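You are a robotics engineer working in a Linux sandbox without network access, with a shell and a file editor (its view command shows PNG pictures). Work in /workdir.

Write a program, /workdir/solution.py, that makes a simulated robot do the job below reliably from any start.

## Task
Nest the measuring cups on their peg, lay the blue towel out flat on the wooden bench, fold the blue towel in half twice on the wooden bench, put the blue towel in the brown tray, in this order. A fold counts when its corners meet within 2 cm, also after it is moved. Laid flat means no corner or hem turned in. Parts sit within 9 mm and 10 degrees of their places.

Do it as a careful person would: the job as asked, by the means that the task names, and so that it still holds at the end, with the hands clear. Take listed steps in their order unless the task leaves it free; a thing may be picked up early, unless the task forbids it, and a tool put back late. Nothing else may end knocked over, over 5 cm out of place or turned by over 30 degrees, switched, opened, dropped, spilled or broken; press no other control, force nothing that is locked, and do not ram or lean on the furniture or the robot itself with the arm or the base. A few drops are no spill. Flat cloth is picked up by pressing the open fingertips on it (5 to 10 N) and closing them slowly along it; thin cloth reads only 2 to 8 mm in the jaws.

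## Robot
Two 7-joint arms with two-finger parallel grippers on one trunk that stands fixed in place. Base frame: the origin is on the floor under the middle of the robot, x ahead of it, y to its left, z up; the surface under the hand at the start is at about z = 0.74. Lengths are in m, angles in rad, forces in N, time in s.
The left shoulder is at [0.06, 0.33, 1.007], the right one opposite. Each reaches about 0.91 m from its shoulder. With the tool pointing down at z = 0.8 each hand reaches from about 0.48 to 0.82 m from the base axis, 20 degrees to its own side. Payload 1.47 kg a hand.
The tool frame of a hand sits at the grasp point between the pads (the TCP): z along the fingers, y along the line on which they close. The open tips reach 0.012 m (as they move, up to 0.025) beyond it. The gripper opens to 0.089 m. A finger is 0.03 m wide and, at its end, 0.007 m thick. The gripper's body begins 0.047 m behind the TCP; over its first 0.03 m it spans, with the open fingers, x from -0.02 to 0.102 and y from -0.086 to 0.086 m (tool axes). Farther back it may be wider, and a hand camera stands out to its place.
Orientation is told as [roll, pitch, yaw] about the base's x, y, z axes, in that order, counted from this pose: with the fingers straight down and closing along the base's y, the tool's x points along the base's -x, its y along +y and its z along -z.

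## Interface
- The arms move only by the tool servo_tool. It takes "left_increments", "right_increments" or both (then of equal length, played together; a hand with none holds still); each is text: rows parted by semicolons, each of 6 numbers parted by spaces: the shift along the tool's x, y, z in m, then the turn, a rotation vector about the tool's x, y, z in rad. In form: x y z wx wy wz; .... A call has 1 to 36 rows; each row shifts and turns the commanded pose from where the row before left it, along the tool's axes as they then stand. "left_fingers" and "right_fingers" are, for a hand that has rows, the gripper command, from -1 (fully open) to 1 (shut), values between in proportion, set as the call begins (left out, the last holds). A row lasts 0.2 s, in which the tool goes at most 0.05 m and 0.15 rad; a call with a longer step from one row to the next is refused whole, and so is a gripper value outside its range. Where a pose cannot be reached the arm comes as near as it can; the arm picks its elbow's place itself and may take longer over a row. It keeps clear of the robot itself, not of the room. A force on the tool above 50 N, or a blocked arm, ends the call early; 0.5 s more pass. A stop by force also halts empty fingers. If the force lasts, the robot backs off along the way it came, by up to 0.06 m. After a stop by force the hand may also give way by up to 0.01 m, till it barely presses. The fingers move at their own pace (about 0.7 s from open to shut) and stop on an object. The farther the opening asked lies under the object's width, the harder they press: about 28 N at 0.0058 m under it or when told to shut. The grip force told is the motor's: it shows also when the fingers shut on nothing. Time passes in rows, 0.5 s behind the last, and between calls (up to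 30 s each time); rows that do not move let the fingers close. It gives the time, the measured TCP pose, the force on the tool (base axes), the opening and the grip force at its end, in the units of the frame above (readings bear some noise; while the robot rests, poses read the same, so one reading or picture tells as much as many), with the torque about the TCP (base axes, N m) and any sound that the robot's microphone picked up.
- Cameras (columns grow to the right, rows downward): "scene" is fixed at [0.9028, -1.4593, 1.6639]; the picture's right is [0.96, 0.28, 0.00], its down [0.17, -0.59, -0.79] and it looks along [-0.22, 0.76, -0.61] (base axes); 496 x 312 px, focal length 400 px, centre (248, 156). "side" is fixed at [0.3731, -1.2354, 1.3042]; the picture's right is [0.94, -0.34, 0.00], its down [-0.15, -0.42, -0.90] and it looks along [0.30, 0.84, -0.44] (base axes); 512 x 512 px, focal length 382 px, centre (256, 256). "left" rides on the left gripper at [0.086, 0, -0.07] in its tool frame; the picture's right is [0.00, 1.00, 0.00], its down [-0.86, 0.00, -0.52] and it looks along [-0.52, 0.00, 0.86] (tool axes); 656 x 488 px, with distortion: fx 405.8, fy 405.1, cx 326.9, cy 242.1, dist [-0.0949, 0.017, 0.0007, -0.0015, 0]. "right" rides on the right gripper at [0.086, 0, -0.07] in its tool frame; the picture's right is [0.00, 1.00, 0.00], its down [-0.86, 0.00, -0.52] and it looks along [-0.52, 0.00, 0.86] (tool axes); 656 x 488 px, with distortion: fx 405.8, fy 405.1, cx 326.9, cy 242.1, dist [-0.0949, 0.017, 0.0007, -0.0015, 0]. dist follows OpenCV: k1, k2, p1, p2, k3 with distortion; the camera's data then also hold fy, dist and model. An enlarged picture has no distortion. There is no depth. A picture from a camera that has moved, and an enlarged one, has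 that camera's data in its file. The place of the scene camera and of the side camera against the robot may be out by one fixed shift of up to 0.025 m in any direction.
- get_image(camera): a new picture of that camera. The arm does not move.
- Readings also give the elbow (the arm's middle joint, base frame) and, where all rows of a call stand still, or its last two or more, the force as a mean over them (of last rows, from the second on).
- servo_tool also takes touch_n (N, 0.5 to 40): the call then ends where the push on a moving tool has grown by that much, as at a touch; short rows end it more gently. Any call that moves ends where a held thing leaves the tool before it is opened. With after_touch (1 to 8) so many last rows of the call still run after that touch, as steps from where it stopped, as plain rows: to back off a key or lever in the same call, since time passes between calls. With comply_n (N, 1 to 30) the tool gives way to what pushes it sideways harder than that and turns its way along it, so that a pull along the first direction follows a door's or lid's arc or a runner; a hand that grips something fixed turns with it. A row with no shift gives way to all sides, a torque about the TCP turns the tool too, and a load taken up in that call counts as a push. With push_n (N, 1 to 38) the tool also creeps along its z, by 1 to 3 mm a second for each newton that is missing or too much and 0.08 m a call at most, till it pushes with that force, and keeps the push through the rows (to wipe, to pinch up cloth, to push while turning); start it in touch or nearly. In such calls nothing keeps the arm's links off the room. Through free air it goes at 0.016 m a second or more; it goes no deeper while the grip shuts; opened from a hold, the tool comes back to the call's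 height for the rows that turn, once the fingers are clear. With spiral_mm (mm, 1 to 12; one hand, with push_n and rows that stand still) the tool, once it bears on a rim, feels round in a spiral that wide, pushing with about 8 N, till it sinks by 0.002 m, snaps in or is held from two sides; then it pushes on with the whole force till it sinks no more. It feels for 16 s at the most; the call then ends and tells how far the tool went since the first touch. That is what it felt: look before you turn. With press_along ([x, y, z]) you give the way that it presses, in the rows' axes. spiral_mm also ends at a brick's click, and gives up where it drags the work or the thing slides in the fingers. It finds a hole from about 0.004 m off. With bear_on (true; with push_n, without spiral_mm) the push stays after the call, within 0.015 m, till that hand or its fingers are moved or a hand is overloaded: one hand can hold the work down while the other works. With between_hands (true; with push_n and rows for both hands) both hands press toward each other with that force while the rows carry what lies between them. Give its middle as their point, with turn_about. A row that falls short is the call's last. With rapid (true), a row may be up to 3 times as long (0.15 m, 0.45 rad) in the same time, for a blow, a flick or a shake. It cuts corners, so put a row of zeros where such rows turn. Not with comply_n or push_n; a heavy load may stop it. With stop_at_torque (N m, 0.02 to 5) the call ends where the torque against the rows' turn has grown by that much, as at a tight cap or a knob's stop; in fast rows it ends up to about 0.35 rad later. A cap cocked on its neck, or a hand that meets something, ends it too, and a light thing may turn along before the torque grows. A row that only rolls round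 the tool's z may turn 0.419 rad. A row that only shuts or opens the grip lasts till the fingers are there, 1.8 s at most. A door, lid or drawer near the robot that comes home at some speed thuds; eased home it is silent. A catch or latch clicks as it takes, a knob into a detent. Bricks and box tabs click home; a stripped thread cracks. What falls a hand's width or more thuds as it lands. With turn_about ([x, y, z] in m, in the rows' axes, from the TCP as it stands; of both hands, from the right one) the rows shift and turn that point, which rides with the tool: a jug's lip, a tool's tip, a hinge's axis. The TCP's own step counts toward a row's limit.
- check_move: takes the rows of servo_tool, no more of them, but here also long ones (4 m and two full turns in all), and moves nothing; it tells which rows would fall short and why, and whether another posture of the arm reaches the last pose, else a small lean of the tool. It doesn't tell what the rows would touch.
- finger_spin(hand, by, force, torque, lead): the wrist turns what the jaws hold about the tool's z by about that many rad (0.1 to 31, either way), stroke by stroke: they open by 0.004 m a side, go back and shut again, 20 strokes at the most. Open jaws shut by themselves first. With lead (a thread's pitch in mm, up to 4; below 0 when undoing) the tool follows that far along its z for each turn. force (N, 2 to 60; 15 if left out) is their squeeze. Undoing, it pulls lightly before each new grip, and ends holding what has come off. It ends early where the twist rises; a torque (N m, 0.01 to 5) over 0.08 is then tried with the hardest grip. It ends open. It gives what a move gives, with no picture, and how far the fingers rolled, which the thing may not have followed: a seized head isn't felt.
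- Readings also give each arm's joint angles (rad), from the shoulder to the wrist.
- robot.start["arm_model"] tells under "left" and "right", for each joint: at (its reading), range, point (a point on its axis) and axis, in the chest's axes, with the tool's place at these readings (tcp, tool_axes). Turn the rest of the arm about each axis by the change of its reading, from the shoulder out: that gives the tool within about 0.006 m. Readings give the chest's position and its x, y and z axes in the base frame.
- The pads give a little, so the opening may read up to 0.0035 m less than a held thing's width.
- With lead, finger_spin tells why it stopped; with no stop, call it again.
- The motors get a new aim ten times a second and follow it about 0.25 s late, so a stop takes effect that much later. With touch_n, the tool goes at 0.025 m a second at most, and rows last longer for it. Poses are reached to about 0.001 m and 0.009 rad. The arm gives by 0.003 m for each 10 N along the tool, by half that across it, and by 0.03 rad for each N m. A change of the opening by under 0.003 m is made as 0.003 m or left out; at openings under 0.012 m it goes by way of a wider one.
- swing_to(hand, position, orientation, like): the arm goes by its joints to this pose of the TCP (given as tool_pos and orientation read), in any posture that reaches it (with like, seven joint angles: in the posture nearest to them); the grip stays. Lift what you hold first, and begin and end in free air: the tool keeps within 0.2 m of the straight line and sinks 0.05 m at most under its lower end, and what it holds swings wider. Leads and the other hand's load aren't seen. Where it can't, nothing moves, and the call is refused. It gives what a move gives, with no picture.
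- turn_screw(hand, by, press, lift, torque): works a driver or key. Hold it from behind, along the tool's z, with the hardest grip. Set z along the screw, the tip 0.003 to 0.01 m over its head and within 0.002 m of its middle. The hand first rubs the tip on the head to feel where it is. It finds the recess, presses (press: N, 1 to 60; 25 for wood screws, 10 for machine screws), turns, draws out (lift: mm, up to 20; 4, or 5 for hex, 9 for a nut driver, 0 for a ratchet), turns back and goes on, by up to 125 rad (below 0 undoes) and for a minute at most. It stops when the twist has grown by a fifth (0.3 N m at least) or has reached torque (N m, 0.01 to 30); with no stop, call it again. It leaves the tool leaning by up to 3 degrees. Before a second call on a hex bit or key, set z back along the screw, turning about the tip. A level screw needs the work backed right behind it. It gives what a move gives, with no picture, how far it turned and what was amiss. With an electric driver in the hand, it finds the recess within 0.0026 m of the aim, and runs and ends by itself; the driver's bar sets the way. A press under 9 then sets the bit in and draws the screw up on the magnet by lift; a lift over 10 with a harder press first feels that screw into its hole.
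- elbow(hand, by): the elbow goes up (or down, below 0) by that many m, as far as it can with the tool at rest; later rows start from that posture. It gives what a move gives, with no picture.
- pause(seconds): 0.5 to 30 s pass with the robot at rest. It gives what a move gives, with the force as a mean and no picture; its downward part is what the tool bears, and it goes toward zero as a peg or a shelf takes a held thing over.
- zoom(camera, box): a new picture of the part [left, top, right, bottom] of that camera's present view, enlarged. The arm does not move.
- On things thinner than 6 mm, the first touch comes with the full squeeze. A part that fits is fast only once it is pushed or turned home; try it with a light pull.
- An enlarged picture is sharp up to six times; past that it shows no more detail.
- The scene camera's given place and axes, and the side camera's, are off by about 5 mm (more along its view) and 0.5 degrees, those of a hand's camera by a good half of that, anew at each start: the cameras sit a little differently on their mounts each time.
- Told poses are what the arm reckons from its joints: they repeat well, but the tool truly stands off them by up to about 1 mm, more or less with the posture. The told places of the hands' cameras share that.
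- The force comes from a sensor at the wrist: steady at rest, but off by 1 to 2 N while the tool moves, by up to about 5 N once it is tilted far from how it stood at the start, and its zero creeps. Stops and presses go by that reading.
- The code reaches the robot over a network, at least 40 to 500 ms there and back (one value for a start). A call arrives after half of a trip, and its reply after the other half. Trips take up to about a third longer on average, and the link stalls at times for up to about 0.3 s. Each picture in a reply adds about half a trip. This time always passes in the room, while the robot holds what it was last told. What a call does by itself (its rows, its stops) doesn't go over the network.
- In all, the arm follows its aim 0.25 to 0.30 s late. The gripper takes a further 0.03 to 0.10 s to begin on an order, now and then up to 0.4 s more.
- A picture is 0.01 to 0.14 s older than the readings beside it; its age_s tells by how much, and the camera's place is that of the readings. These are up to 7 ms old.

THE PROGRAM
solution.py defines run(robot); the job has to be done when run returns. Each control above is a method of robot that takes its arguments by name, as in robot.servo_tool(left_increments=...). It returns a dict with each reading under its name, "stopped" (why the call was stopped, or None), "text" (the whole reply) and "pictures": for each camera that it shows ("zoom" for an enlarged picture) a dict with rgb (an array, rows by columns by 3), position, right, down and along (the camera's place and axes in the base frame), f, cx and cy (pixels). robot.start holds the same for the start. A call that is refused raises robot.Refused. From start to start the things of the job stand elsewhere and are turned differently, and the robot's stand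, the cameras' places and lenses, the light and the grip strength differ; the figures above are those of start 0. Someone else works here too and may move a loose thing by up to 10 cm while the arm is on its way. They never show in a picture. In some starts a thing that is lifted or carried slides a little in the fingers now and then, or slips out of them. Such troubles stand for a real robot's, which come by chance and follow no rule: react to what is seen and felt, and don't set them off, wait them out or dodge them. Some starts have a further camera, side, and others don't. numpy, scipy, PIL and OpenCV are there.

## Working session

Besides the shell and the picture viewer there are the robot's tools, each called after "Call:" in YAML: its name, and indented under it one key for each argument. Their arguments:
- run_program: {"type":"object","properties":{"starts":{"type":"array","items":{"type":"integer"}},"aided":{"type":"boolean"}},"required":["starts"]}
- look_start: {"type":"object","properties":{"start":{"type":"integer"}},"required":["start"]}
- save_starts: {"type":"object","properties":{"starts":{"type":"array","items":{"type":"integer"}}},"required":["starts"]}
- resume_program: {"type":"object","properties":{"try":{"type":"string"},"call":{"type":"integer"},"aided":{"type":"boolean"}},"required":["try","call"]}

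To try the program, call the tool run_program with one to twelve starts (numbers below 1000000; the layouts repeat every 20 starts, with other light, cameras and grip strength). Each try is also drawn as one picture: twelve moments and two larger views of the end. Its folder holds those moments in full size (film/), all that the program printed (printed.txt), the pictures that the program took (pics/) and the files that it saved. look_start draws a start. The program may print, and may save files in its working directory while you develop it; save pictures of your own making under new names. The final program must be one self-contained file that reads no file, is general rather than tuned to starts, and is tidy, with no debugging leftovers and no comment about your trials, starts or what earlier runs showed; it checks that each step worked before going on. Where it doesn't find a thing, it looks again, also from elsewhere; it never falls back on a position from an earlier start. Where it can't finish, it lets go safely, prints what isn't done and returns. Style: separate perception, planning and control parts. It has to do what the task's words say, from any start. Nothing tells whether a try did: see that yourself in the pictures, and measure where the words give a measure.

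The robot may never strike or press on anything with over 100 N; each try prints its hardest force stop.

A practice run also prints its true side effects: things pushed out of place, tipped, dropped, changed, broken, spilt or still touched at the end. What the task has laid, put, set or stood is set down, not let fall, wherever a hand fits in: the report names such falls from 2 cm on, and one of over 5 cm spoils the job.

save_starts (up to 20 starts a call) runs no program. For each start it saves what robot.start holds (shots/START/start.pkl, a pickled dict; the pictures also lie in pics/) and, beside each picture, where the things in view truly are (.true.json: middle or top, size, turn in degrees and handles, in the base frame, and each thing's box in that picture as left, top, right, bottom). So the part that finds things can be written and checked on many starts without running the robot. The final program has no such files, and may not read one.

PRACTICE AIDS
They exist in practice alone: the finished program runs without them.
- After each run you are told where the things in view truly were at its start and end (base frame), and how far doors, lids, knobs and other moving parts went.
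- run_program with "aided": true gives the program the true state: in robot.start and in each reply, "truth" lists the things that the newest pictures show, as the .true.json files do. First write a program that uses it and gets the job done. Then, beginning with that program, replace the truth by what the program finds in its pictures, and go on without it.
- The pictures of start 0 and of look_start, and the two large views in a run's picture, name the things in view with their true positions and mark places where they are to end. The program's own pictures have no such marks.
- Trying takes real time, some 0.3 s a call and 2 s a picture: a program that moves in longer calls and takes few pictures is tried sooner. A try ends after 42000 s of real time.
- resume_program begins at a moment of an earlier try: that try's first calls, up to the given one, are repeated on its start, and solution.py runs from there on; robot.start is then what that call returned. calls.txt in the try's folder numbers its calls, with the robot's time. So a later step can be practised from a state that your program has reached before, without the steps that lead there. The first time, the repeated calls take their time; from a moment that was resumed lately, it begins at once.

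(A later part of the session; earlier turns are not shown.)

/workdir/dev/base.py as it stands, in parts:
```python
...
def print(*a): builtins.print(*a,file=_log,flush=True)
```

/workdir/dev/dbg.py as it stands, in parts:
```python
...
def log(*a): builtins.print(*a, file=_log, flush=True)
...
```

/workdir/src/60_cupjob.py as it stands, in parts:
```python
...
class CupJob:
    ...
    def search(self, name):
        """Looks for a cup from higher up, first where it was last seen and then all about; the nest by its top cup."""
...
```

Call:
run_program:
  starts: [64,65,66,67,68,69,70,71,72,73,74,75]
  aided: true

```text
start 64: the program ran to its end; ended at 3588 s after 1678 calls; force stops 0; side effects: none; picture: runs/042_start64/film.png
truly, at the start (base frame, m): teal measuring cup middle [0.352, 0.195, 0.784], turned -29.0 degrees; yellow measuring cup middle [0.383, 0.382, 0.772], turned 137.0 degrees; pink measuring cup middle [0.511, 0.243, 0.772], turned 173.0 degrees; orange measuring cup middle [0.641, 0.103, 0.757], turned 31.0 degrees; white measuring cup middle [0.627, 0.387, 0.772], turned 152.0 degrees; blue towel middle [0.422, -0.187, 0.761], its own corners [[0.538, -0.233, 0.743], [0.421, -0.117, 0.759], [0.437, -0.127, 0.774], [0.382, -0.307, 0.761]], 26% lying open; wooden bench top [0.615, -0.11, 0.74], turned -90.0 degrees; linen tray top [0.398, -0.419, 0.746], turned -80.0 degrees; cup board middle [0.466, 0.288, 0.746], turned -97.0 degrees; brown tray middle [0.398, -0.419, 0.757], turned -80.0 degrees
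truly, at the end (base frame, m): teal measuring cup middle [0.352, 0.197, 0.784], turned -30.0 degrees; yellow measuring cup middle [0.349, 0.195, 0.777], turned -29.0 degrees; pink measuring cup middle [0.346, 0.191, 0.782], turned -28.0 degrees; orange measuring cup middle [0.346, 0.188, 0.787], turned -29.0 degrees; white measuring cup middle [0.345, 0.185, 0.792], turned -28.0 degrees; blue towel middle [0.474, -0.088, 0.742], its own corners [[0.725, -0.218, 0.741], [0.272, -0.279, 0.743], [0.234, 0.02, 0.741], [0.673, 0.099, 0.75]], 96% lying open; wooden bench top [0.615, -0.11, 0.74], turned -90.0 degrees; linen tray top [0.398, -0.419, 0.746], turned -80.0 degrees; brown tray middle [0.398, -0.419, 0.757], turned -80.0 degrees; cup board middle [0.466, 0.288, 0.746], turned -97.0 degrees
Not done: lay the towel flat, fold the towel in half, fold it in half again, put the towel in the tray.

start 65: the program ran to its end; ended at 3195 s after 1369 calls; force stops 0; side effects: none; picture: runs/042_start65/film.png
truly, at the start (base frame, m): teal measuring cup middle [0.367, 0.225, 0.784], turned -28.0 degrees; yellow measuring cup middle [0.42, 0.469, 0.772], turned 180.0 degrees; pink measuring cup middle [0.514, 0.297, 0.772], turned 175.0 degrees; orange measuring cup middle [0.704, 0.246, 0.757], turned 71.0 degrees; white measuring cup middle [0.582, 0.455, 0.772], turned 111.0 degrees; blue towel middle [0.445, -0.039, 0.761], its own corners [[0.532, -0.132, 0.741], [0.459, 0.016, 0.741], [0.516, 0.082, 0.755], [0.341, -0.14, 0.741]], 29% lying open; wooden bench top [0.615, -0.06, 0.74], turned -90.0 degrees; linen tray top [0.395, -0.432, 0.746], turned -91.0 degrees; cup board middle [0.468, 0.34, 0.746], turned -95.0 degrees
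truly, at the end (base frame, m): teal measuring cup middle [0.367, 0.226, 0.784], turned -28.0 degrees; yellow measuring cup middle [0.365, 0.222, 0.777], turned -28.0 degrees; pink measuring cup middle [0.363, 0.219, 0.782], turned -28.0 degrees; orange measuring cup middle [0.361, 0.217, 0.787], turned -28.0 degrees; white measuring cup middle [0.361, 0.214, 0.792], turned -28.0 degrees; blue towel middle [0.394, -0.435, 0.75], its own corners [[0.293, -0.345, 0.753], [0.295, -0.342, 0.752], [0.295, -0.343, 0.75], [0.298, -0.344, 0.748]], 26% lying open; wooden bench top [0.615, -0.06, 0.74], turned -90.0 degrees; linen tray top [0.396, -0.439, 0.746], turned -94.0 degrees; brown tray middle [0.396, -0.439, 0.757], turned -94.0 degrees; cup board middle [0.468, 0.34, 0.746], turned -95.0 degrees
The job is done.

start 66: the program ran to its end; ended at 5379 s after 2565 calls; force stops 0; side effects: none; picture: runs/042_start66/film.png
truly, at the start (base frame, m): teal measuring cup middle [0.335, 0.226, 0.784], turned -100.0 degrees; yellow measuring cup middle [0.357, 0.465, 0.764], turned 147.0 degrees; pink measuring cup middle [0.498, 0.286, 0.772], turned -178.0 degrees; orange measuring cup middle [0.682, 0.187, 0.757], turned 66.0 degrees; white measuring cup middle [0.595, 0.387, 0.772], turned -168.0 degrees; blue towel middle [0.435, -0.12, 0.762], its own corners [[0.552, -0.184, 0.741], [0.424, -0.073, 0.741], [0.46, -0.072, 0.774], [0.405, -0.251, 0.742]], 26% lying open; wooden bench top [0.615, -0.06, 0.74], turned -90.0 degrees; linen tray top [0.428, -0.435, 0.746], turned -88.0 degrees; cup board middle [0.447, 0.323, 0.746], turned -88.0 degrees
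truly, at the end (base frame, m): teal measuring cup middle [0.337, 0.226, 0.784], turned -100.0 degrees; yellow measuring cup middle [0.333, 0.227, 0.777], turned -100.0 degrees; pink measuring cup middle [0.33, 0.227, 0.782], turned -99.0 degrees; orange measuring cup middle [0.327, 0.228, 0.787], turned -100.0 degrees; white measuring cup middle [0.324, 0.228, 0.792], turned -99.0 degrees; blue towel middle [0.446, -0.069, 0.744], its own corners [[0.386, -0.185, 0.741], [0.38, -0.178, 0.749], [0.38, -0.184, 0.753], [0.373, -0.156, 0.753]], 26% lying open; wooden bench top [0.615, -0.06, 0.74], turned -90.0 degrees; linen tray top [0.428, -0.435, 0.746], turned -88.0 degrees; brown tray middle [0.428, -0.435, 0.757], turned -88.0 degrees; cup board middle [0.45, 0.324, 0.746], turned -88.0 degrees
Not done: fold it in half again, put the towel in the tray.

start 67: the program crashed; ended at 1835 s after 885 calls; force stops 0; side effects: none; picture: runs/042_start67/film.png
truly, at the start (base frame, m): teal measuring cup middle [0.349, 0.186, 0.784], turned -88.0 degrees; yellow measuring cup middle [0.309, 0.345, 0.772], turned 79.0 degrees; pink measuring cup middle [0.494, 0.211, 0.772], turned -178.0 degrees; orange measuring cup middle [0.645, 0.116, 0.765], turned -14.0 degrees; white measuring cup middle [0.565, 0.346, 0.772], turned 81.0 degrees; blue towel middle [0.412, -0.041, 0.763], its own corners [[0.502, -0.13, 0.741], [0.436, 0.02, 0.756], [0.459, 0.0, 0.789], [0.355, -0.161, 0.741]], 24% lying open; wooden bench top [0.615, -0.11, 0.74], turned -90.0 degrees; linen tray top [0.434, -0.468, 0.746], turned -91.0 degrees; cup board middle [0.443, 0.248, 0.746], turned -88.0 degrees
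truly, at the end (base frame, m): teal measuring cup middle [0.349, 0.186, 0.784], turned -88.0 degrees; yellow measuring cup middle [0.345, 0.185, 0.777], turned -88.0 degrees; pink measuring cup middle [0.342, 0.185, 0.782], turned -88.0 degrees; orange measuring cup middle [0.338, 0.186, 0.787], turned -86.0 degrees; white measuring cup middle [0.335, 0.186, 0.792], turned -87.0 degrees; blue towel middle [0.572, -0.086, 0.755], its own corners [[0.504, -0.016, 0.742], [0.613, -0.271, 0.741], [0.43, -0.197, 0.755], [0.617, -0.042, 0.757]], 34% lying open; wooden bench top [0.615, -0.11, 0.74], turned -90.0 degrees; linen tray top [0.434, -0.468, 0.746], turned -91.0 degrees; cup board middle [0.443, 0.248, 0.746], turned -88.0 degrees
Traceback (most recent call last):
  File "solution.py", line 2547, in run
    part()
    ~~~~^^
  File "solution.py", line 2526, in run
    self.towel.run()
    ~~~~~~~~~~~~~~^^
  File "solution.py", line 2391, in run
    self.attempt(0.001 * attempt)
    ~~~~~~~~~~~~^^^^^^^^^^^^^^^^^
  File "solution.py", line 2400, in attempt
    towel, failures = self.lay_flat(), 0
                      ~~~~~~~~~~~~~^^
  File "solution.py", line 2441, in lay_flat
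    if not towel or spreading.is_done(towel):
                    ~~~~~~~~~~~~~~~~~^^^^^^^
  File "solution.py", line 2187, in is_done
    return (not self.hems and towel.quad.is_flat(min(slack, 0.01)) and self.scene.tray.gap(towel.outline).min() > 0
                              ^^^^^^^^^^
  File "solution.py", line 860, in quad
    return Quad(self)
  File "solution.py", line 902, in __init__
    self.lengths = [towel.chord(*ends) for ends in np.linspace(self.corners[[0, 1]], self.corners[[3, 2]], 12)[1:-1]]
                    ~~~~~~~~~~~^^^^^^^
  File "solution.py", line 809, in chord
    return 0.001 * float(self.covers(start + np.arange(-0.04, (end - start) @ way + 0.04, 0.001)[:, None] * way).sum())
                         ~~~~~~~~~~~^^^^^^^^^^^^^^^^^^^^^^^^^^^^^^^^^^^^^^^^^^^^^^^^^^^^^^^^^^^^^^^^^^^^^^^^^^^^
  File "solution.py", line 804, in covers
    return sample(self.mask.astype(np.float32), self.grid.cells(points)[None])[0]
           ~~~~~~^^^^^^^^^^^^^^^^^^^^^^^^^^^^^^^^^^^^^^^^^^^^^^^^^^^^^^^^^^^^^
  File "solution.py", line 174, in sample
    return cv2.remap(image, pixels.astype(np.float32), None, cv2.INTER_LINEAR, borderMode=cv2.BORDER_REPLICATE)
           ~~~~~~~~~^^^^^^^^^^^^^^^^^^^^^^^^^^^^^^^^^^^^^^^^^^^^^^^^^^^^^^^^^^^^^^^^^^^^^^^^^^^^^^^^^^^^^^^^^^^
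cv2.error: OpenCV(4.12.0) /io/opencv/modules/imgproc/src/imgwarp.cpp:1713: error: (-215:Assertion failed) dst.cols < SHRT_MAX && dst.rows < SHRT_MAX && src.cols < SHRT_MAX && src.rows < SHRT_MAX in function 'remap'

start 68: the program ran to its end; ended at 2512 s after 1223 calls; force stops 0; side effects: none; picture: runs/042_start68/film.png
truly, at the start (base frame, m): teal measuring cup middle [0.385, 0.244, 0.784], turned -91.0 degrees; yellow measuring cup middle [0.339, 0.403, 0.772], turned 116.0 degrees; pink measuring cup middle [0.518, 0.217, 0.772], turned -180.0 degrees; orange measuring cup middle [0.739, 0.286, 0.76], turned 86.0 degrees; white measuring cup middle [0.579, 0.368, 0.772], turned 114.0 degrees; blue towel middle [0.522, -0.045, 0.761], its own corners [[0.639, -0.107, 0.741], [0.522, 0.001, 0.741], [0.564, 0.016, 0.757], [0.427, -0.171, 0.742]], 30% lying open; wooden bench top [0.665, -0.06, 0.74], turned -90.0 degrees; linen tray top [0.46, -0.446, 0.746], turned -95.0 degrees; cup board middle [0.483, 0.301, 0.746], turned -91.0 degrees; brown tray middle [0.46, -0.446, 0.757], turned -95.0 degrees
truly, at the end (base frame, m): teal measuring cup middle [0.416, 0.247, 0.784], turned -85.0 degrees; yellow measuring cup middle [0.411, 0.247, 0.777], turned -85.0 degrees; pink measuring cup middle [0.408, 0.246, 0.782], turned -84.0 degrees; orange measuring cup middle [0.406, 0.245, 0.787], turned -84.0 degrees; white measuring cup middle [0.403, 0.246, 0.792], turned -85.0 degrees; blue towel middle [0.455, -0.442, 0.75], its own corners [[0.35, -0.361, 0.757], [0.357, -0.354, 0.758], [0.355, -0.352, 0.748], [0.353, -0.36, 0.747]], 26% lying open; wooden bench top [0.665, -0.06, 0.74], turned -90.0 degrees; linen tray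 top [0.46, -0.446, 0.746], turned -95.0 degrees; brown tray middle [0.46, -0.446, 0.757], turned -95.0 degrees; cup board middle [0.508, 0.314, 0.746], turned -84.0 degrees
The job is done.

start 69: the program ran to its end; ended at 1785 s after 755 calls; force stops 0; side effects: none; picture: runs/042_start69/film.png
truly, at the start (base frame, m): teal measuring cup middle [0.313, 0.208, 0.784], turned -72.0 degrees; yellow measuring cup middle [0.353, 0.383, 0.772], turned -106.0 degrees; pink measuring cup middle [0.5, 0.227, 0.772], turned 177.0 degrees; orange measuring cup middle [0.645, 0.184, 0.772], turned 65.0 degrees; white measuring cup middle [0.531, 0.425, 0.759], turned -168.0 degrees; blue towel middle [0.495, -0.078, 0.762], its own corners [[0.562, -0.194, 0.741], [0.517, -0.029, 0.741], [0.559, -0.059, 0.788], [0.37, -0.167, 0.741]], 29% lying open; wooden bench top [0.615, -0.11, 0.74], turned -90.0 degrees; linen tray top [0.407, -0.401, 0.746], turned -79.0 degrees; brown tray middle [0.407, -0.401, 0.757], turned -79.0 degrees
truly, at the end (base frame, m): teal measuring cup middle [0.316, 0.209, 0.784], turned -70.0 degrees; yellow measuring cup middle [0.312, 0.209, 0.777], turned -70.0 degrees; pink measuring cup middle [0.308, 0.207, 0.782], turned -70.0 degrees; orange measuring cup middle [0.305, 0.206, 0.787], turned -70.0 degrees; white measuring cup middle [0.303, 0.205, 0.792], turned -70.0 degrees; blue towel middle [0.408, -0.402, 0.75], its own corners [[0.291, -0.339, 0.757], [0.293, -0.338, 0.755], [0.29, -0.338, 0.749], [0.292, -0.34, 0.747]], 26% lying open; wooden bench top [0.615, -0.11, 0.74], turned -90.0 degrees; linen tray top [0.407, -0.401, 0.746], turned -79.0 degrees; brown tray middle [0.407, -0.401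, 0.757], turned -79.0 degrees; cup board middle [0.453, 0.274, 0.746], turned -91.0 degrees
The job is done.

start 70: the program ran to its end; ended at 3435 s after 1590 calls; force stops 0; side effects: none; picture: runs/042_start70/film.png
truly, at the start (base frame, m): teal measuring cup middle [0.348, 0.191, 0.784], turned 13.0 degrees; yellow measuring cup middle [0.253, 0.378, 0.772], turned -159.0 degrees; pink measuring cup middle [0.49, 0.241, 0.772], turned -178.0 degrees; orange measuring cup middle [0.651, 0.224, 0.762], turned 150.0 degrees; white measuring cup middle [0.445, 0.413, 0.772], turned 175.0 degrees; blue towel middle [0.452, -0.117, 0.761], its own corners [[0.57, -0.157, 0.741], [0.447, -0.048, 0.748], [0.479, -0.055, 0.776], [0.416, -0.251, 0.742]], 26% lying open; wooden bench top [0.615, -0.11, 0.74], turned -90.0 degrees; linen tray top [0.425, -0.451, 0.746], turned -79.0 degrees; cup board middle [0.439, 0.279, 0.746], turned -88.0 degrees
truly, at the end (base frame, m): teal measuring cup middle [0.348, 0.19, 0.784], turned 13.0 degrees; yellow measuring cup middle [0.349, 0.186, 0.777], turned 14.0 degrees; pink measuring cup middle [0.35, 0.183, 0.782], turned 13.0 degrees; orange measuring cup middle [0.351, 0.18, 0.787], turned 13.0 degrees; white measuring cup middle [0.352, 0.178, 0.792], turned 14.0 degrees; blue towel middle [0.424, -0.443, 0.75], its own corners [[0.309, -0.379, 0.747], [0.31, -0.373, 0.749], [0.309, -0.372, 0.751], [0.311, -0.382, 0.753]], 26% lying open; wooden bench top [0.615, -0.11, 0.74], turned -90.0 degrees; linen tray top [0.425, -0.451, 0.746], turned -79.0 degrees; brown tray middle [0.425, -0.451, 0.757], turned -79.0 degrees; cup board middle [0.439, 0.279, 0.746], turned -88.0 degrees
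The job is done.

start 71: the program ran to its end; ended at 1640 s after 738 calls; force stops 0; side effects: none; picture: runs/042_start71/film.png
truly, at the start (base frame, m): teal measuring cup middle [0.38, 0.239, 0.784], turned -95.0 degrees; yellow measuring cup middle [0.357, 0.411, 0.772], turned 110.0 degrees; pink measuring cup middle [0.547, 0.182, 0.772], turned -36.0 degrees; orange measuring cup middle [0.685, 0.122, 0.756], turned 25.0 degrees; white measuring cup middle [0.564, 0.385, 0.772], turned 65.0 degrees; blue towel middle [0.438, -0.072, 0.76], its own corners [[0.534, -0.13, 0.765], [0.435, -0.024, 0.744], [0.473, -0.025, 0.756], [0.366, -0.194, 0.741]], 27% lying open; wooden bench top [0.665, -0.06, 0.74], turned -90.0 degrees; linen tray top [0.474, -0.368, 0.746], turned -69.0 degrees; cup board middle [0.482, 0.288, 0.746], turned -95.0 degrees; brown tray middle [0.474, -0.368, 0.757], turned -69.0 degrees
truly, at the end (base frame, m): teal measuring cup middle [0.382, 0.24, 0.784], turned -95.0 degrees; yellow measuring cup middle [0.378, 0.24, 0.777], turned -95.0 degrees; pink measuring cup middle [0.373, 0.24, 0.782], turned -94.0 degrees; orange measuring cup middle [0.371, 0.243, 0.787], turned -94.0 degrees; white measuring cup middle [0.368, 0.241, 0.792], turned -94.0 degrees; blue towel middle [0.469, -0.359, 0.75], its own corners [[0.344, -0.309, 0.749], [0.345, -0.319, 0.757], [0.344, -0.314, 0.747], [0.343, -0.311, 0.749]], 26% lying open; wooden bench top [0.665, -0.06, 0.74], turned -90.0 degrees; linen tray top [0.472, -0.371, 0.746], turned -69.0 degrees; brown tray middle [0.472, -0.371, 0.757], turned -69.0 degrees; cup board middle [0.482, 0.29, 0.746], turned -95.0 degrees
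The job is done.

start 72: the program ran to its end; ended at 3802 s after 1833 calls; force stops 0; side effects: none; picture: runs/042_start72/film.png
truly, at the start (base frame, m): teal measuring cup middle [0.353, 0.239, 0.784], turned -90.0 degrees; yellow measuring cup middle [0.31, 0.407, 0.772], turned -144.0 degrees; pink measuring cup middle [0.5, 0.259, 0.772], turned 180.0 degrees; orange measuring cup middle [0.694, 0.174, 0.76], turned 103.0 degrees; white measuring cup middle [0.497, 0.416, 0.772], turned -168.0 degrees; blue towel middle [0.445, -0.128, 0.759], its own corners [[0.539, -0.214, 0.741], [0.456, -0.071, 0.741], [0.518, -0.058, 0.756], [0.326, -0.212, 0.741]], 30% lying open; wooden bench top [0.615, -0.11, 0.74], turned -90.0 degrees; linen tray top [0.419, -0.491, 0.746], turned -83.0 degrees; cup board middle [0.45, 0.297, 0.746], turned -90.0 degrees
truly, at the end (base frame, m): teal measuring cup middle [0.353, 0.239, 0.784], turned -90.0 degrees; yellow measuring cup middle [0.348, 0.24, 0.777], turned -90.0 degrees; pink measuring cup middle [0.346, 0.238, 0.782], turned -91.0 degrees; orange measuring cup middle [0.343, 0.238, 0.787], turned -91.0 degrees; white measuring cup middle [0.339, 0.239, 0.792], turned -91.0 degrees; blue towel middle [0.42, -0.493, 0.75], its own corners [[0.304, -0.422, 0.751], [0.314, -0.424, 0.747], [0.302, -0.429, 0.76], [0.324, -0.437, 0.751]], 26% lying open; wooden bench top [0.615, -0.11, 0.74], turned -90.0 degrees; linen tray top [0.419, -0.491, 0.746], turned -83.0 degrees; brown tray middle [0.419, -0.491, 0.757], turned -83.0 degrees; cup board middle [0.45, 0.297, 0.746], turned -90.0 degrees
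The job is done.

start 73: the program ran to its end; ended at 1247 s after 618 calls; force stops 0; side effects: none; picture: runs/042_start73/film.png
truly, at the start (base frame, m): teal measuring cup middle [0.373, 0.189, 0.784], turned -83.0 degrees; yellow measuring cup middle [0.336, 0.376, 0.772], turned -141.0 degrees; pink measuring cup middle [0.505, 0.226, 0.772], turned -173.0 degrees; orange measuring cup middle [0.685, 0.183, 0.76], turned 51.0 degrees; white measuring cup middle [0.617, 0.324, 0.772], turned 81.0 degrees; blue towel middle [0.371, -0.082, 0.761], its own corners [[0.462, -0.164, 0.741], [0.386, -0.009, 0.741], [0.412, -0.04, 0.768], [0.274, -0.188, 0.741]], 25% lying open; wooden bench top [0.615, -0.11, 0.74], turned -90.0 degrees; linen tray top [0.397, -0.45, 0.746], turned -85.0 degrees; cup board middle [0.451, 0.258, 0.746], turned -83.0 degrees
truly, at the end (base frame, m): teal measuring cup middle [0.373, 0.189, 0.784], turned -83.0 degrees; yellow measuring cup middle [0.368, 0.189, 0.777], turned -84.0 degrees; pink measuring cup middle [0.365, 0.19, 0.782], turned -83.0 degrees; orange measuring cup middle [0.363, 0.188, 0.787], turned -83.0 degrees; white measuring cup middle [0.359, 0.188, 0.792], turned -84.0 degrees; blue towel middle [0.392, -0.449, 0.75], its own corners [[0.281, -0.377, 0.747], [0.285, -0.371, 0.747], [0.282, -0.37, 0.749], [0.282, -0.375, 0.751]], 26% lying open; wooden bench top [0.615, -0.11, 0.74], turned -90.0 degrees; linen tray top [0.397, -0.45, 0.746], turned -85.0 degrees; brown tray middle [0.397, -0.45, 0.757], turned -85.0 degrees; cup board middle [0.451, 0.258, 0.746], turned -83.0 degrees
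The job is done.

start 74: the program ran to its end; ended at 3315 s after 1441 calls; force stops 0; side effects: none; picture: runs/042_start74/film.png
truly, at the start (base frame, m): teal measuring cup middle [0.343, 0.305, 0.784], turned -72.0 degrees; yellow measuring cup middle [0.362, 0.467, 0.772], turned -85.0 degrees; pink measuring cup middle [0.521, 0.374, 0.772], turned -175.0 degrees; orange measuring cup middle [0.712, 0.319, 0.757], turned 94.0 degrees; white measuring cup middle [0.614, 0.516, 0.772], turned 83.0 degrees; blue towel middle [0.398, -0.031, 0.759], its own corners [[0.521, -0.051, 0.741], [0.394, 0.033, 0.758], [0.424, 0.053, 0.765], [0.324, -0.177, 0.741]], 32% lying open; wooden bench top [0.615, 0.04, 0.74], turned -90.0 degrees; linen tray top [0.425, -0.349, 0.746], turned -65.0 degrees; cup board middle [0.468, 0.408, 0.746], turned -85.0 degrees; brown tray middle [0.425, -0.349, 0.757], turned -65.0 degrees
truly, at the end (base frame, m): teal measuring cup middle [0.343, 0.305, 0.784], turned -72.0 degrees; yellow measuring cup middle [0.339, 0.303, 0.777], turned -72.0 degrees; pink measuring cup middle [0.336, 0.301, 0.782], turned -72.0 degrees; orange measuring cup middle [0.332, 0.301, 0.787], turned -72.0 degrees; white measuring cup middle [0.33, 0.299, 0.792], turned -72.0 degrees; blue towel middle [0.428, -0.367, 0.75], its own corners [[0.302, -0.324, 0.749], [0.301, -0.326, 0.748], [0.304, -0.329, 0.762], [0.305, -0.327, 0.763]], 26% lying open; wooden bench top [0.615, 0.04, 0.74], turned -90.0 degrees; linen tray top [0.432, -0.368, 0.746], turned -70.0 degrees; brown tray middle [0.432, -0.368, 0.757], turned -70.0 degrees; cup board middle [0.468, 0.408, 0.746], turned -85.0 degrees
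The job is done.

start 75: the program ran to its end; ended at 2464 s after 1103 calls; force stops 0; side effects: none; picture: runs/042_start75/film.png
truly, at the start (base frame, m): teal measuring cup middle [0.371, 0.283, 0.784], turned -77.0 degrees; yellow measuring cup middle [0.34, 0.459, 0.772], turned -125.0 degrees; pink measuring cup middle [0.528, 0.322, 0.772], turned -134.0 degrees; orange measuring cup middle [0.703, 0.327, 0.757], turned 111.0 degrees; white measuring cup middle [0.527, 0.509, 0.772], turned 163.0 degrees; blue towel middle [0.467, 0.046, 0.76], its own corners [[0.565, -0.033, 0.742], [0.468, 0.096, 0.741], [0.508, 0.103, 0.761], [0.375, -0.062, 0.742]], 28% lying open; wooden bench top [0.615, -0.01, 0.74], turned -90.0 degrees; linen tray top [0.401, -0.383, 0.746], turned -79.0 degrees; cup board middle [0.451, 0.362, 0.746], turned -77.0 degrees
truly, at the end (base frame, m): teal measuring cup middle [0.371, 0.283, 0.784], turned -77.0 degrees; yellow measuring cup middle [0.367, 0.282, 0.777], turned -77.0 degrees; pink measuring cup middle [0.364, 0.281, 0.782], turned -77.0 degrees; orange measuring cup middle [0.361, 0.279, 0.787], turned -77.0 degrees; white measuring cup middle [0.358, 0.279, 0.792], turned -78.0 degrees; blue towel middle [0.403, -0.383, 0.75], its own corners [[0.283, -0.324, 0.751], [0.283, -0.318, 0.75], [0.287, -0.321, 0.748], [0.286, -0.322, 0.747]], 26% lying open; wooden bench top [0.615, -0.01, 0.74], turned -90.0 degrees; linen tray top [0.401, -0.383, 0.746], turned -79.0 degrees; brown tray middle [0.401, -0.383, 0.757], turned -79.0 degrees; cup board middle [0.451, 0.362, 0.746], turned -77.0 degrees
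The job is done.
```

```bash
cd /workdir; cp -r src src_bak_042; cat > tmp/cyc.py <<'EOF'
import sys,glob,re,numpy as np,ast
rows=[]
for d in sorted(glob.glob(f'runs/{sys.argv[1]}_start*')):
    cor=None;o=None;hang=None;k=0
    for l in open(d+'/log.txt'):
        if l.startswith('#'): continue
        if 'CORNERS' in l: cor=l
        if 'M before' in l:
            before=[ast.literal_eval(x) for x in re.findall(r'\[[^\]]*\]',l)]; y=before[0]
            near=ast.literal_eval(re.search(r'near (\[.*?\])',cor).group(1)); C=ast.literal_eval(cor[cor.index('[['):cor.index(']]')+2])
            o=[[k for k in range(4) if (k in near)==a and (y[k]>0)==b] for a,b in((1,0),(0,0),(0,1),(1,1))]; o=[x[0] for x in o]
        if l.startswith('  X') and '[[' in l:
            K=np.array(ast.literal_eval(l[l.index('[['):l.index(']]')+2]))[o]; w=l.split()
            if w[1]=='hang': hang=K
            else:
                k+=1; m=max(np.linalg.norm(a-b) for a in K for b in K)
                rows.append(dict(s=d[-2:],k=k,o=tuple(o),v=w[2],m=m,K=K,hang=hang,z0=[C[i][2] for i in o],op=w[-2:]))
        if 'X lost' in l: print(d,'lost after',k)
if len(sys.argv)>2:
    for r in rows:
        if r['s'] in sys.argv[2:]: print(r['s'],r['k'],r['o'],'%-10s'%r['v'],'%3.0f'%r['m'],str(r['K'].tolist()).replace(', ',','),' hang',str(r['hang'].tolist()).replace(', ',','),*r['op'])
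V=sorted({r['v'] for r in rows})
print('%-26s'%'',*['%-12s'%v for v in V])
for s in sorted({(r['o'][0]%2,r['s']) for r in rows}):
    R=[r for r in rows if r['s']==s[1]]
    print('%-26s'%('%s %s %s'%(s[1],''.join(map(str,R[0]['o'])),','.join(map(str,R[0]['z0'])))),*['%-12s'%','.join('%.0f'%r['m'] for r in R if r['v']==v) for v in V])
for t in (0,1):
    for v in V:
        R=[r for r in rows if r['o'][0]%2==t and r['v']==v]
        if R:
            K=np.array([r['K'] for r in R]); m=np.array([r['m'] for r in R])
            print('type',t,'%-10s'%v,'n',len(R),'med %.0f'%np.median(m),'>20: %d'%(m>20).sum(),'>28: %d'%(m>28).sum(),'L1-L2',np.median(K[:,0]-K[:,1],0),'L3-L2',np.median(K[:,2]-K[:,1],0),'L4-L3',np.median(K[:,3]-K[:,2],0))
EOF
python3 tmp/cyc.py 042
```

```text
                           fast         high         lean         leftfirst    low          nogap        now          rightfirst   slack        taut        
67 0123 0,3,0,6            20,25,33     25,26,31     22,27,33     19,24,29     26,27,31     24,29,33     21,22,24,24  24,26,31     22,26,27     24,26,34    
68 0123 0,7,0,0            22,23,23     33,31,24     36,24,23     25,26,25     24,24,25     34,32,23     31,22,38,23  44,22,23     37,39,22     23,22,22    
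69 2301 0,0,0,0            7,11,11      12,9,13      10,13,16     12,15,15     8,11,13      12,13,15     9,8,12,13    9,10,14      8,11,13      7,8,10      
70 0123 0,12,5,0           11,15,16     12,13,18     15,15,18     12,14,16     12,18,19     17,24,26     15,13,15,18  15,11,18     13,15,16     13,17,17    
71 2301 0,0,2,4            10,12,14     13,12,15     14,13,16     13,13,14     14,13,17     16,14,15     13,10,12,15  11,15,14     12,11,15     11,13,14    
72 0123 0,0,0,0            34,26,30     50,32,30     30,30,28     29,25,27     37,25,28     30,29,30     61,19,30,21  36,33,36     41,31,34     18,29,29    
73 0123 0,5,0,0            19,18,24     20,23,25     18,20,22     17,19,24     21,20,23     25,26,26     48,17,19,26  21,21,24     16,21,26     12,20,25    
74 0123 5,15,3,0           17,17,19     15,16,20     14,22,21     16,19,21     14,19,20     14,23,26     13,11,18,19  16,16,21     12,16,20     12,18,21    
75 0123 0,9,0,0            22,25,23     19,22,25     18,22,25     21,23,26     19,20,24     21,23,23     22,19,22,24  22,21,25     19,20,25     17,22,22    
64 1032 10,3,8,10          42,45,44     51,49,49     45,48,45     34,33,38     39,42,43     48,49,51     37,46,44,43  39,43,47     43,42,45     36,44,44    
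65 3210 0,0,0,1            16,16,17     13,17,17     17,17,16     16,18,19     22,19,22     27,17,19     14,15,16,19  19,22,18     17,18,16     16,16,18    
66 1032 0,1,6,0            13,14,12     9,12,13      14,13,12     12,12,12     16,13,13     14,19,19     12,13,13,13  21,15,14     11,12,13     18,13,13    
type 0 fast       n 27 med 19 >20: 12 >28: 3 L1-L2 [11.  0. -2.] L3-L2 [-1. -2.  2.] L4-L3 [16.  0.  3.]
type 0 high       n 27 med 20 >20: 13 >28: 6 L1-L2 [11. -1. -2.] L3-L2 [-3.  1.  2.] L4-L3 [17. -1.  2.]
type 0 lean       n 27 med 21 >20: 15 >28: 4 L1-L2 [ 7.  2. -2.] L3-L2 [-1.  0.  2.] L4-L3 [18. -2.  2.]
type 0 leftfirst  n 27 med 19 >20: 13 >28: 2 L1-L2 [14. -6. -1.] L3-L2 [0. 0. 2.] L4-L3 [16.  1.  2.]
type 0 low        n 27 med 20 >20: 14 >28: 2 L1-L2 [11.  1. -2.] L3-L2 [ 1. -3.  2.] L4-L3 [17.  0.  3.]
type 0 nogap      n 27 med 24 >20: 19 >28: 7 L1-L2 [16. -2. -1.] L3-L2 [-2.  0.  2.] L4-L3 [17.  0.  1.]
type 0 now        n 36 med 19 >20: 16 >28: 5 L1-L2 [10. -1. -2.] L3-L2 [ 0. -1.  2.] L4-L3 [16.  0.  3.]
type 0 rightfirst n 27 med 21 >20: 16 >28: 5 L1-L2 [11.  1. -2.] L3-L2 [-1. -2.  2.] L4-L3 [18. -2.  2.]
type 0 slack      n 27 med 20 >20: 13 >28: 5 L1-L2 [ 9.  1. -2.] L3-L2 [-1. -1.  2.] L4-L3 [17.  0.  1.]
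type 0 taut       n 27 med 18 >20: 13 >28: 3 L1-L2 [ 9.  0. -2.] L3-L2 [-1.  0.  2.] L4-L3 [16. -2.  1.]
type 1 fast       n 9 med 16 >20: 3 >28: 3 L1-L2 [10.  4. -1.] L3-L2 [0. 1. 2.] L4-L3 [ 5. -5.  4.]
type 1 high       n 9 med 17 >20: 3 >28: 3 L1-L2 [ 8.  5. -1.] L3-L2 [-2.  3.  1.] L4-L3 [ 6. -3.  4.]
type 1 lean       n 9 med 17 >20: 3 >28: 3 L1-L2 [ 5.  7. -1.] L3-L2 [-1.  5.  2.] L4-L3 [ 9. -7.  1.]
type 1 leftfirst  n 9 med 18 >20: 3 >28: 3 L1-L2 [10.  1. -1.] L3-L2 [-2.  5.  0.] L4-L3 [ 5. -4.  7.]
type 1 low        n 9 med 22 >20: 5 >28: 3 L1-L2 [ 9.  8. -1.] L3-L2 [ 1. -1.  1.] L4-L3 [ 5. -4.  5.]
type 1 nogap      n 9 med 19 >20: 4 >28: 3 L1-L2 [17.  1.  0.] L3-L2 [-1.  1.  0.] L4-L3 [ 3. -3.  3.]
type 1 now        n 12 med 16 >20: 4 >28: 4 L1-L2 [ 7.  6. -1.] L3-L2 [-0.5  2.   1.5] L4-L3 [ 4. -5.  3.]
type 1 rightfirst n 9 med 21 >20: 5 >28: 3 L1-L2 [ 8.  9. -1.] L3-L2 [0. 1. 2.] L4-L3 [ 6. -5.  4.]
type 1 slack      n 9 med 17 >20: 3 >28: 3 L1-L2 [ 7.  9. -1.] L3-L2 [-1.  3.  2.] L4-L3 [ 5. -5.  2.]
type 1 taut       n 9 med 18 >20: 3 >28: 3 L1-L2 [ 8.  7. -1.] L3-L2 [0. 3. 2.] L4-L3 [ 4. -4.  5.]
```

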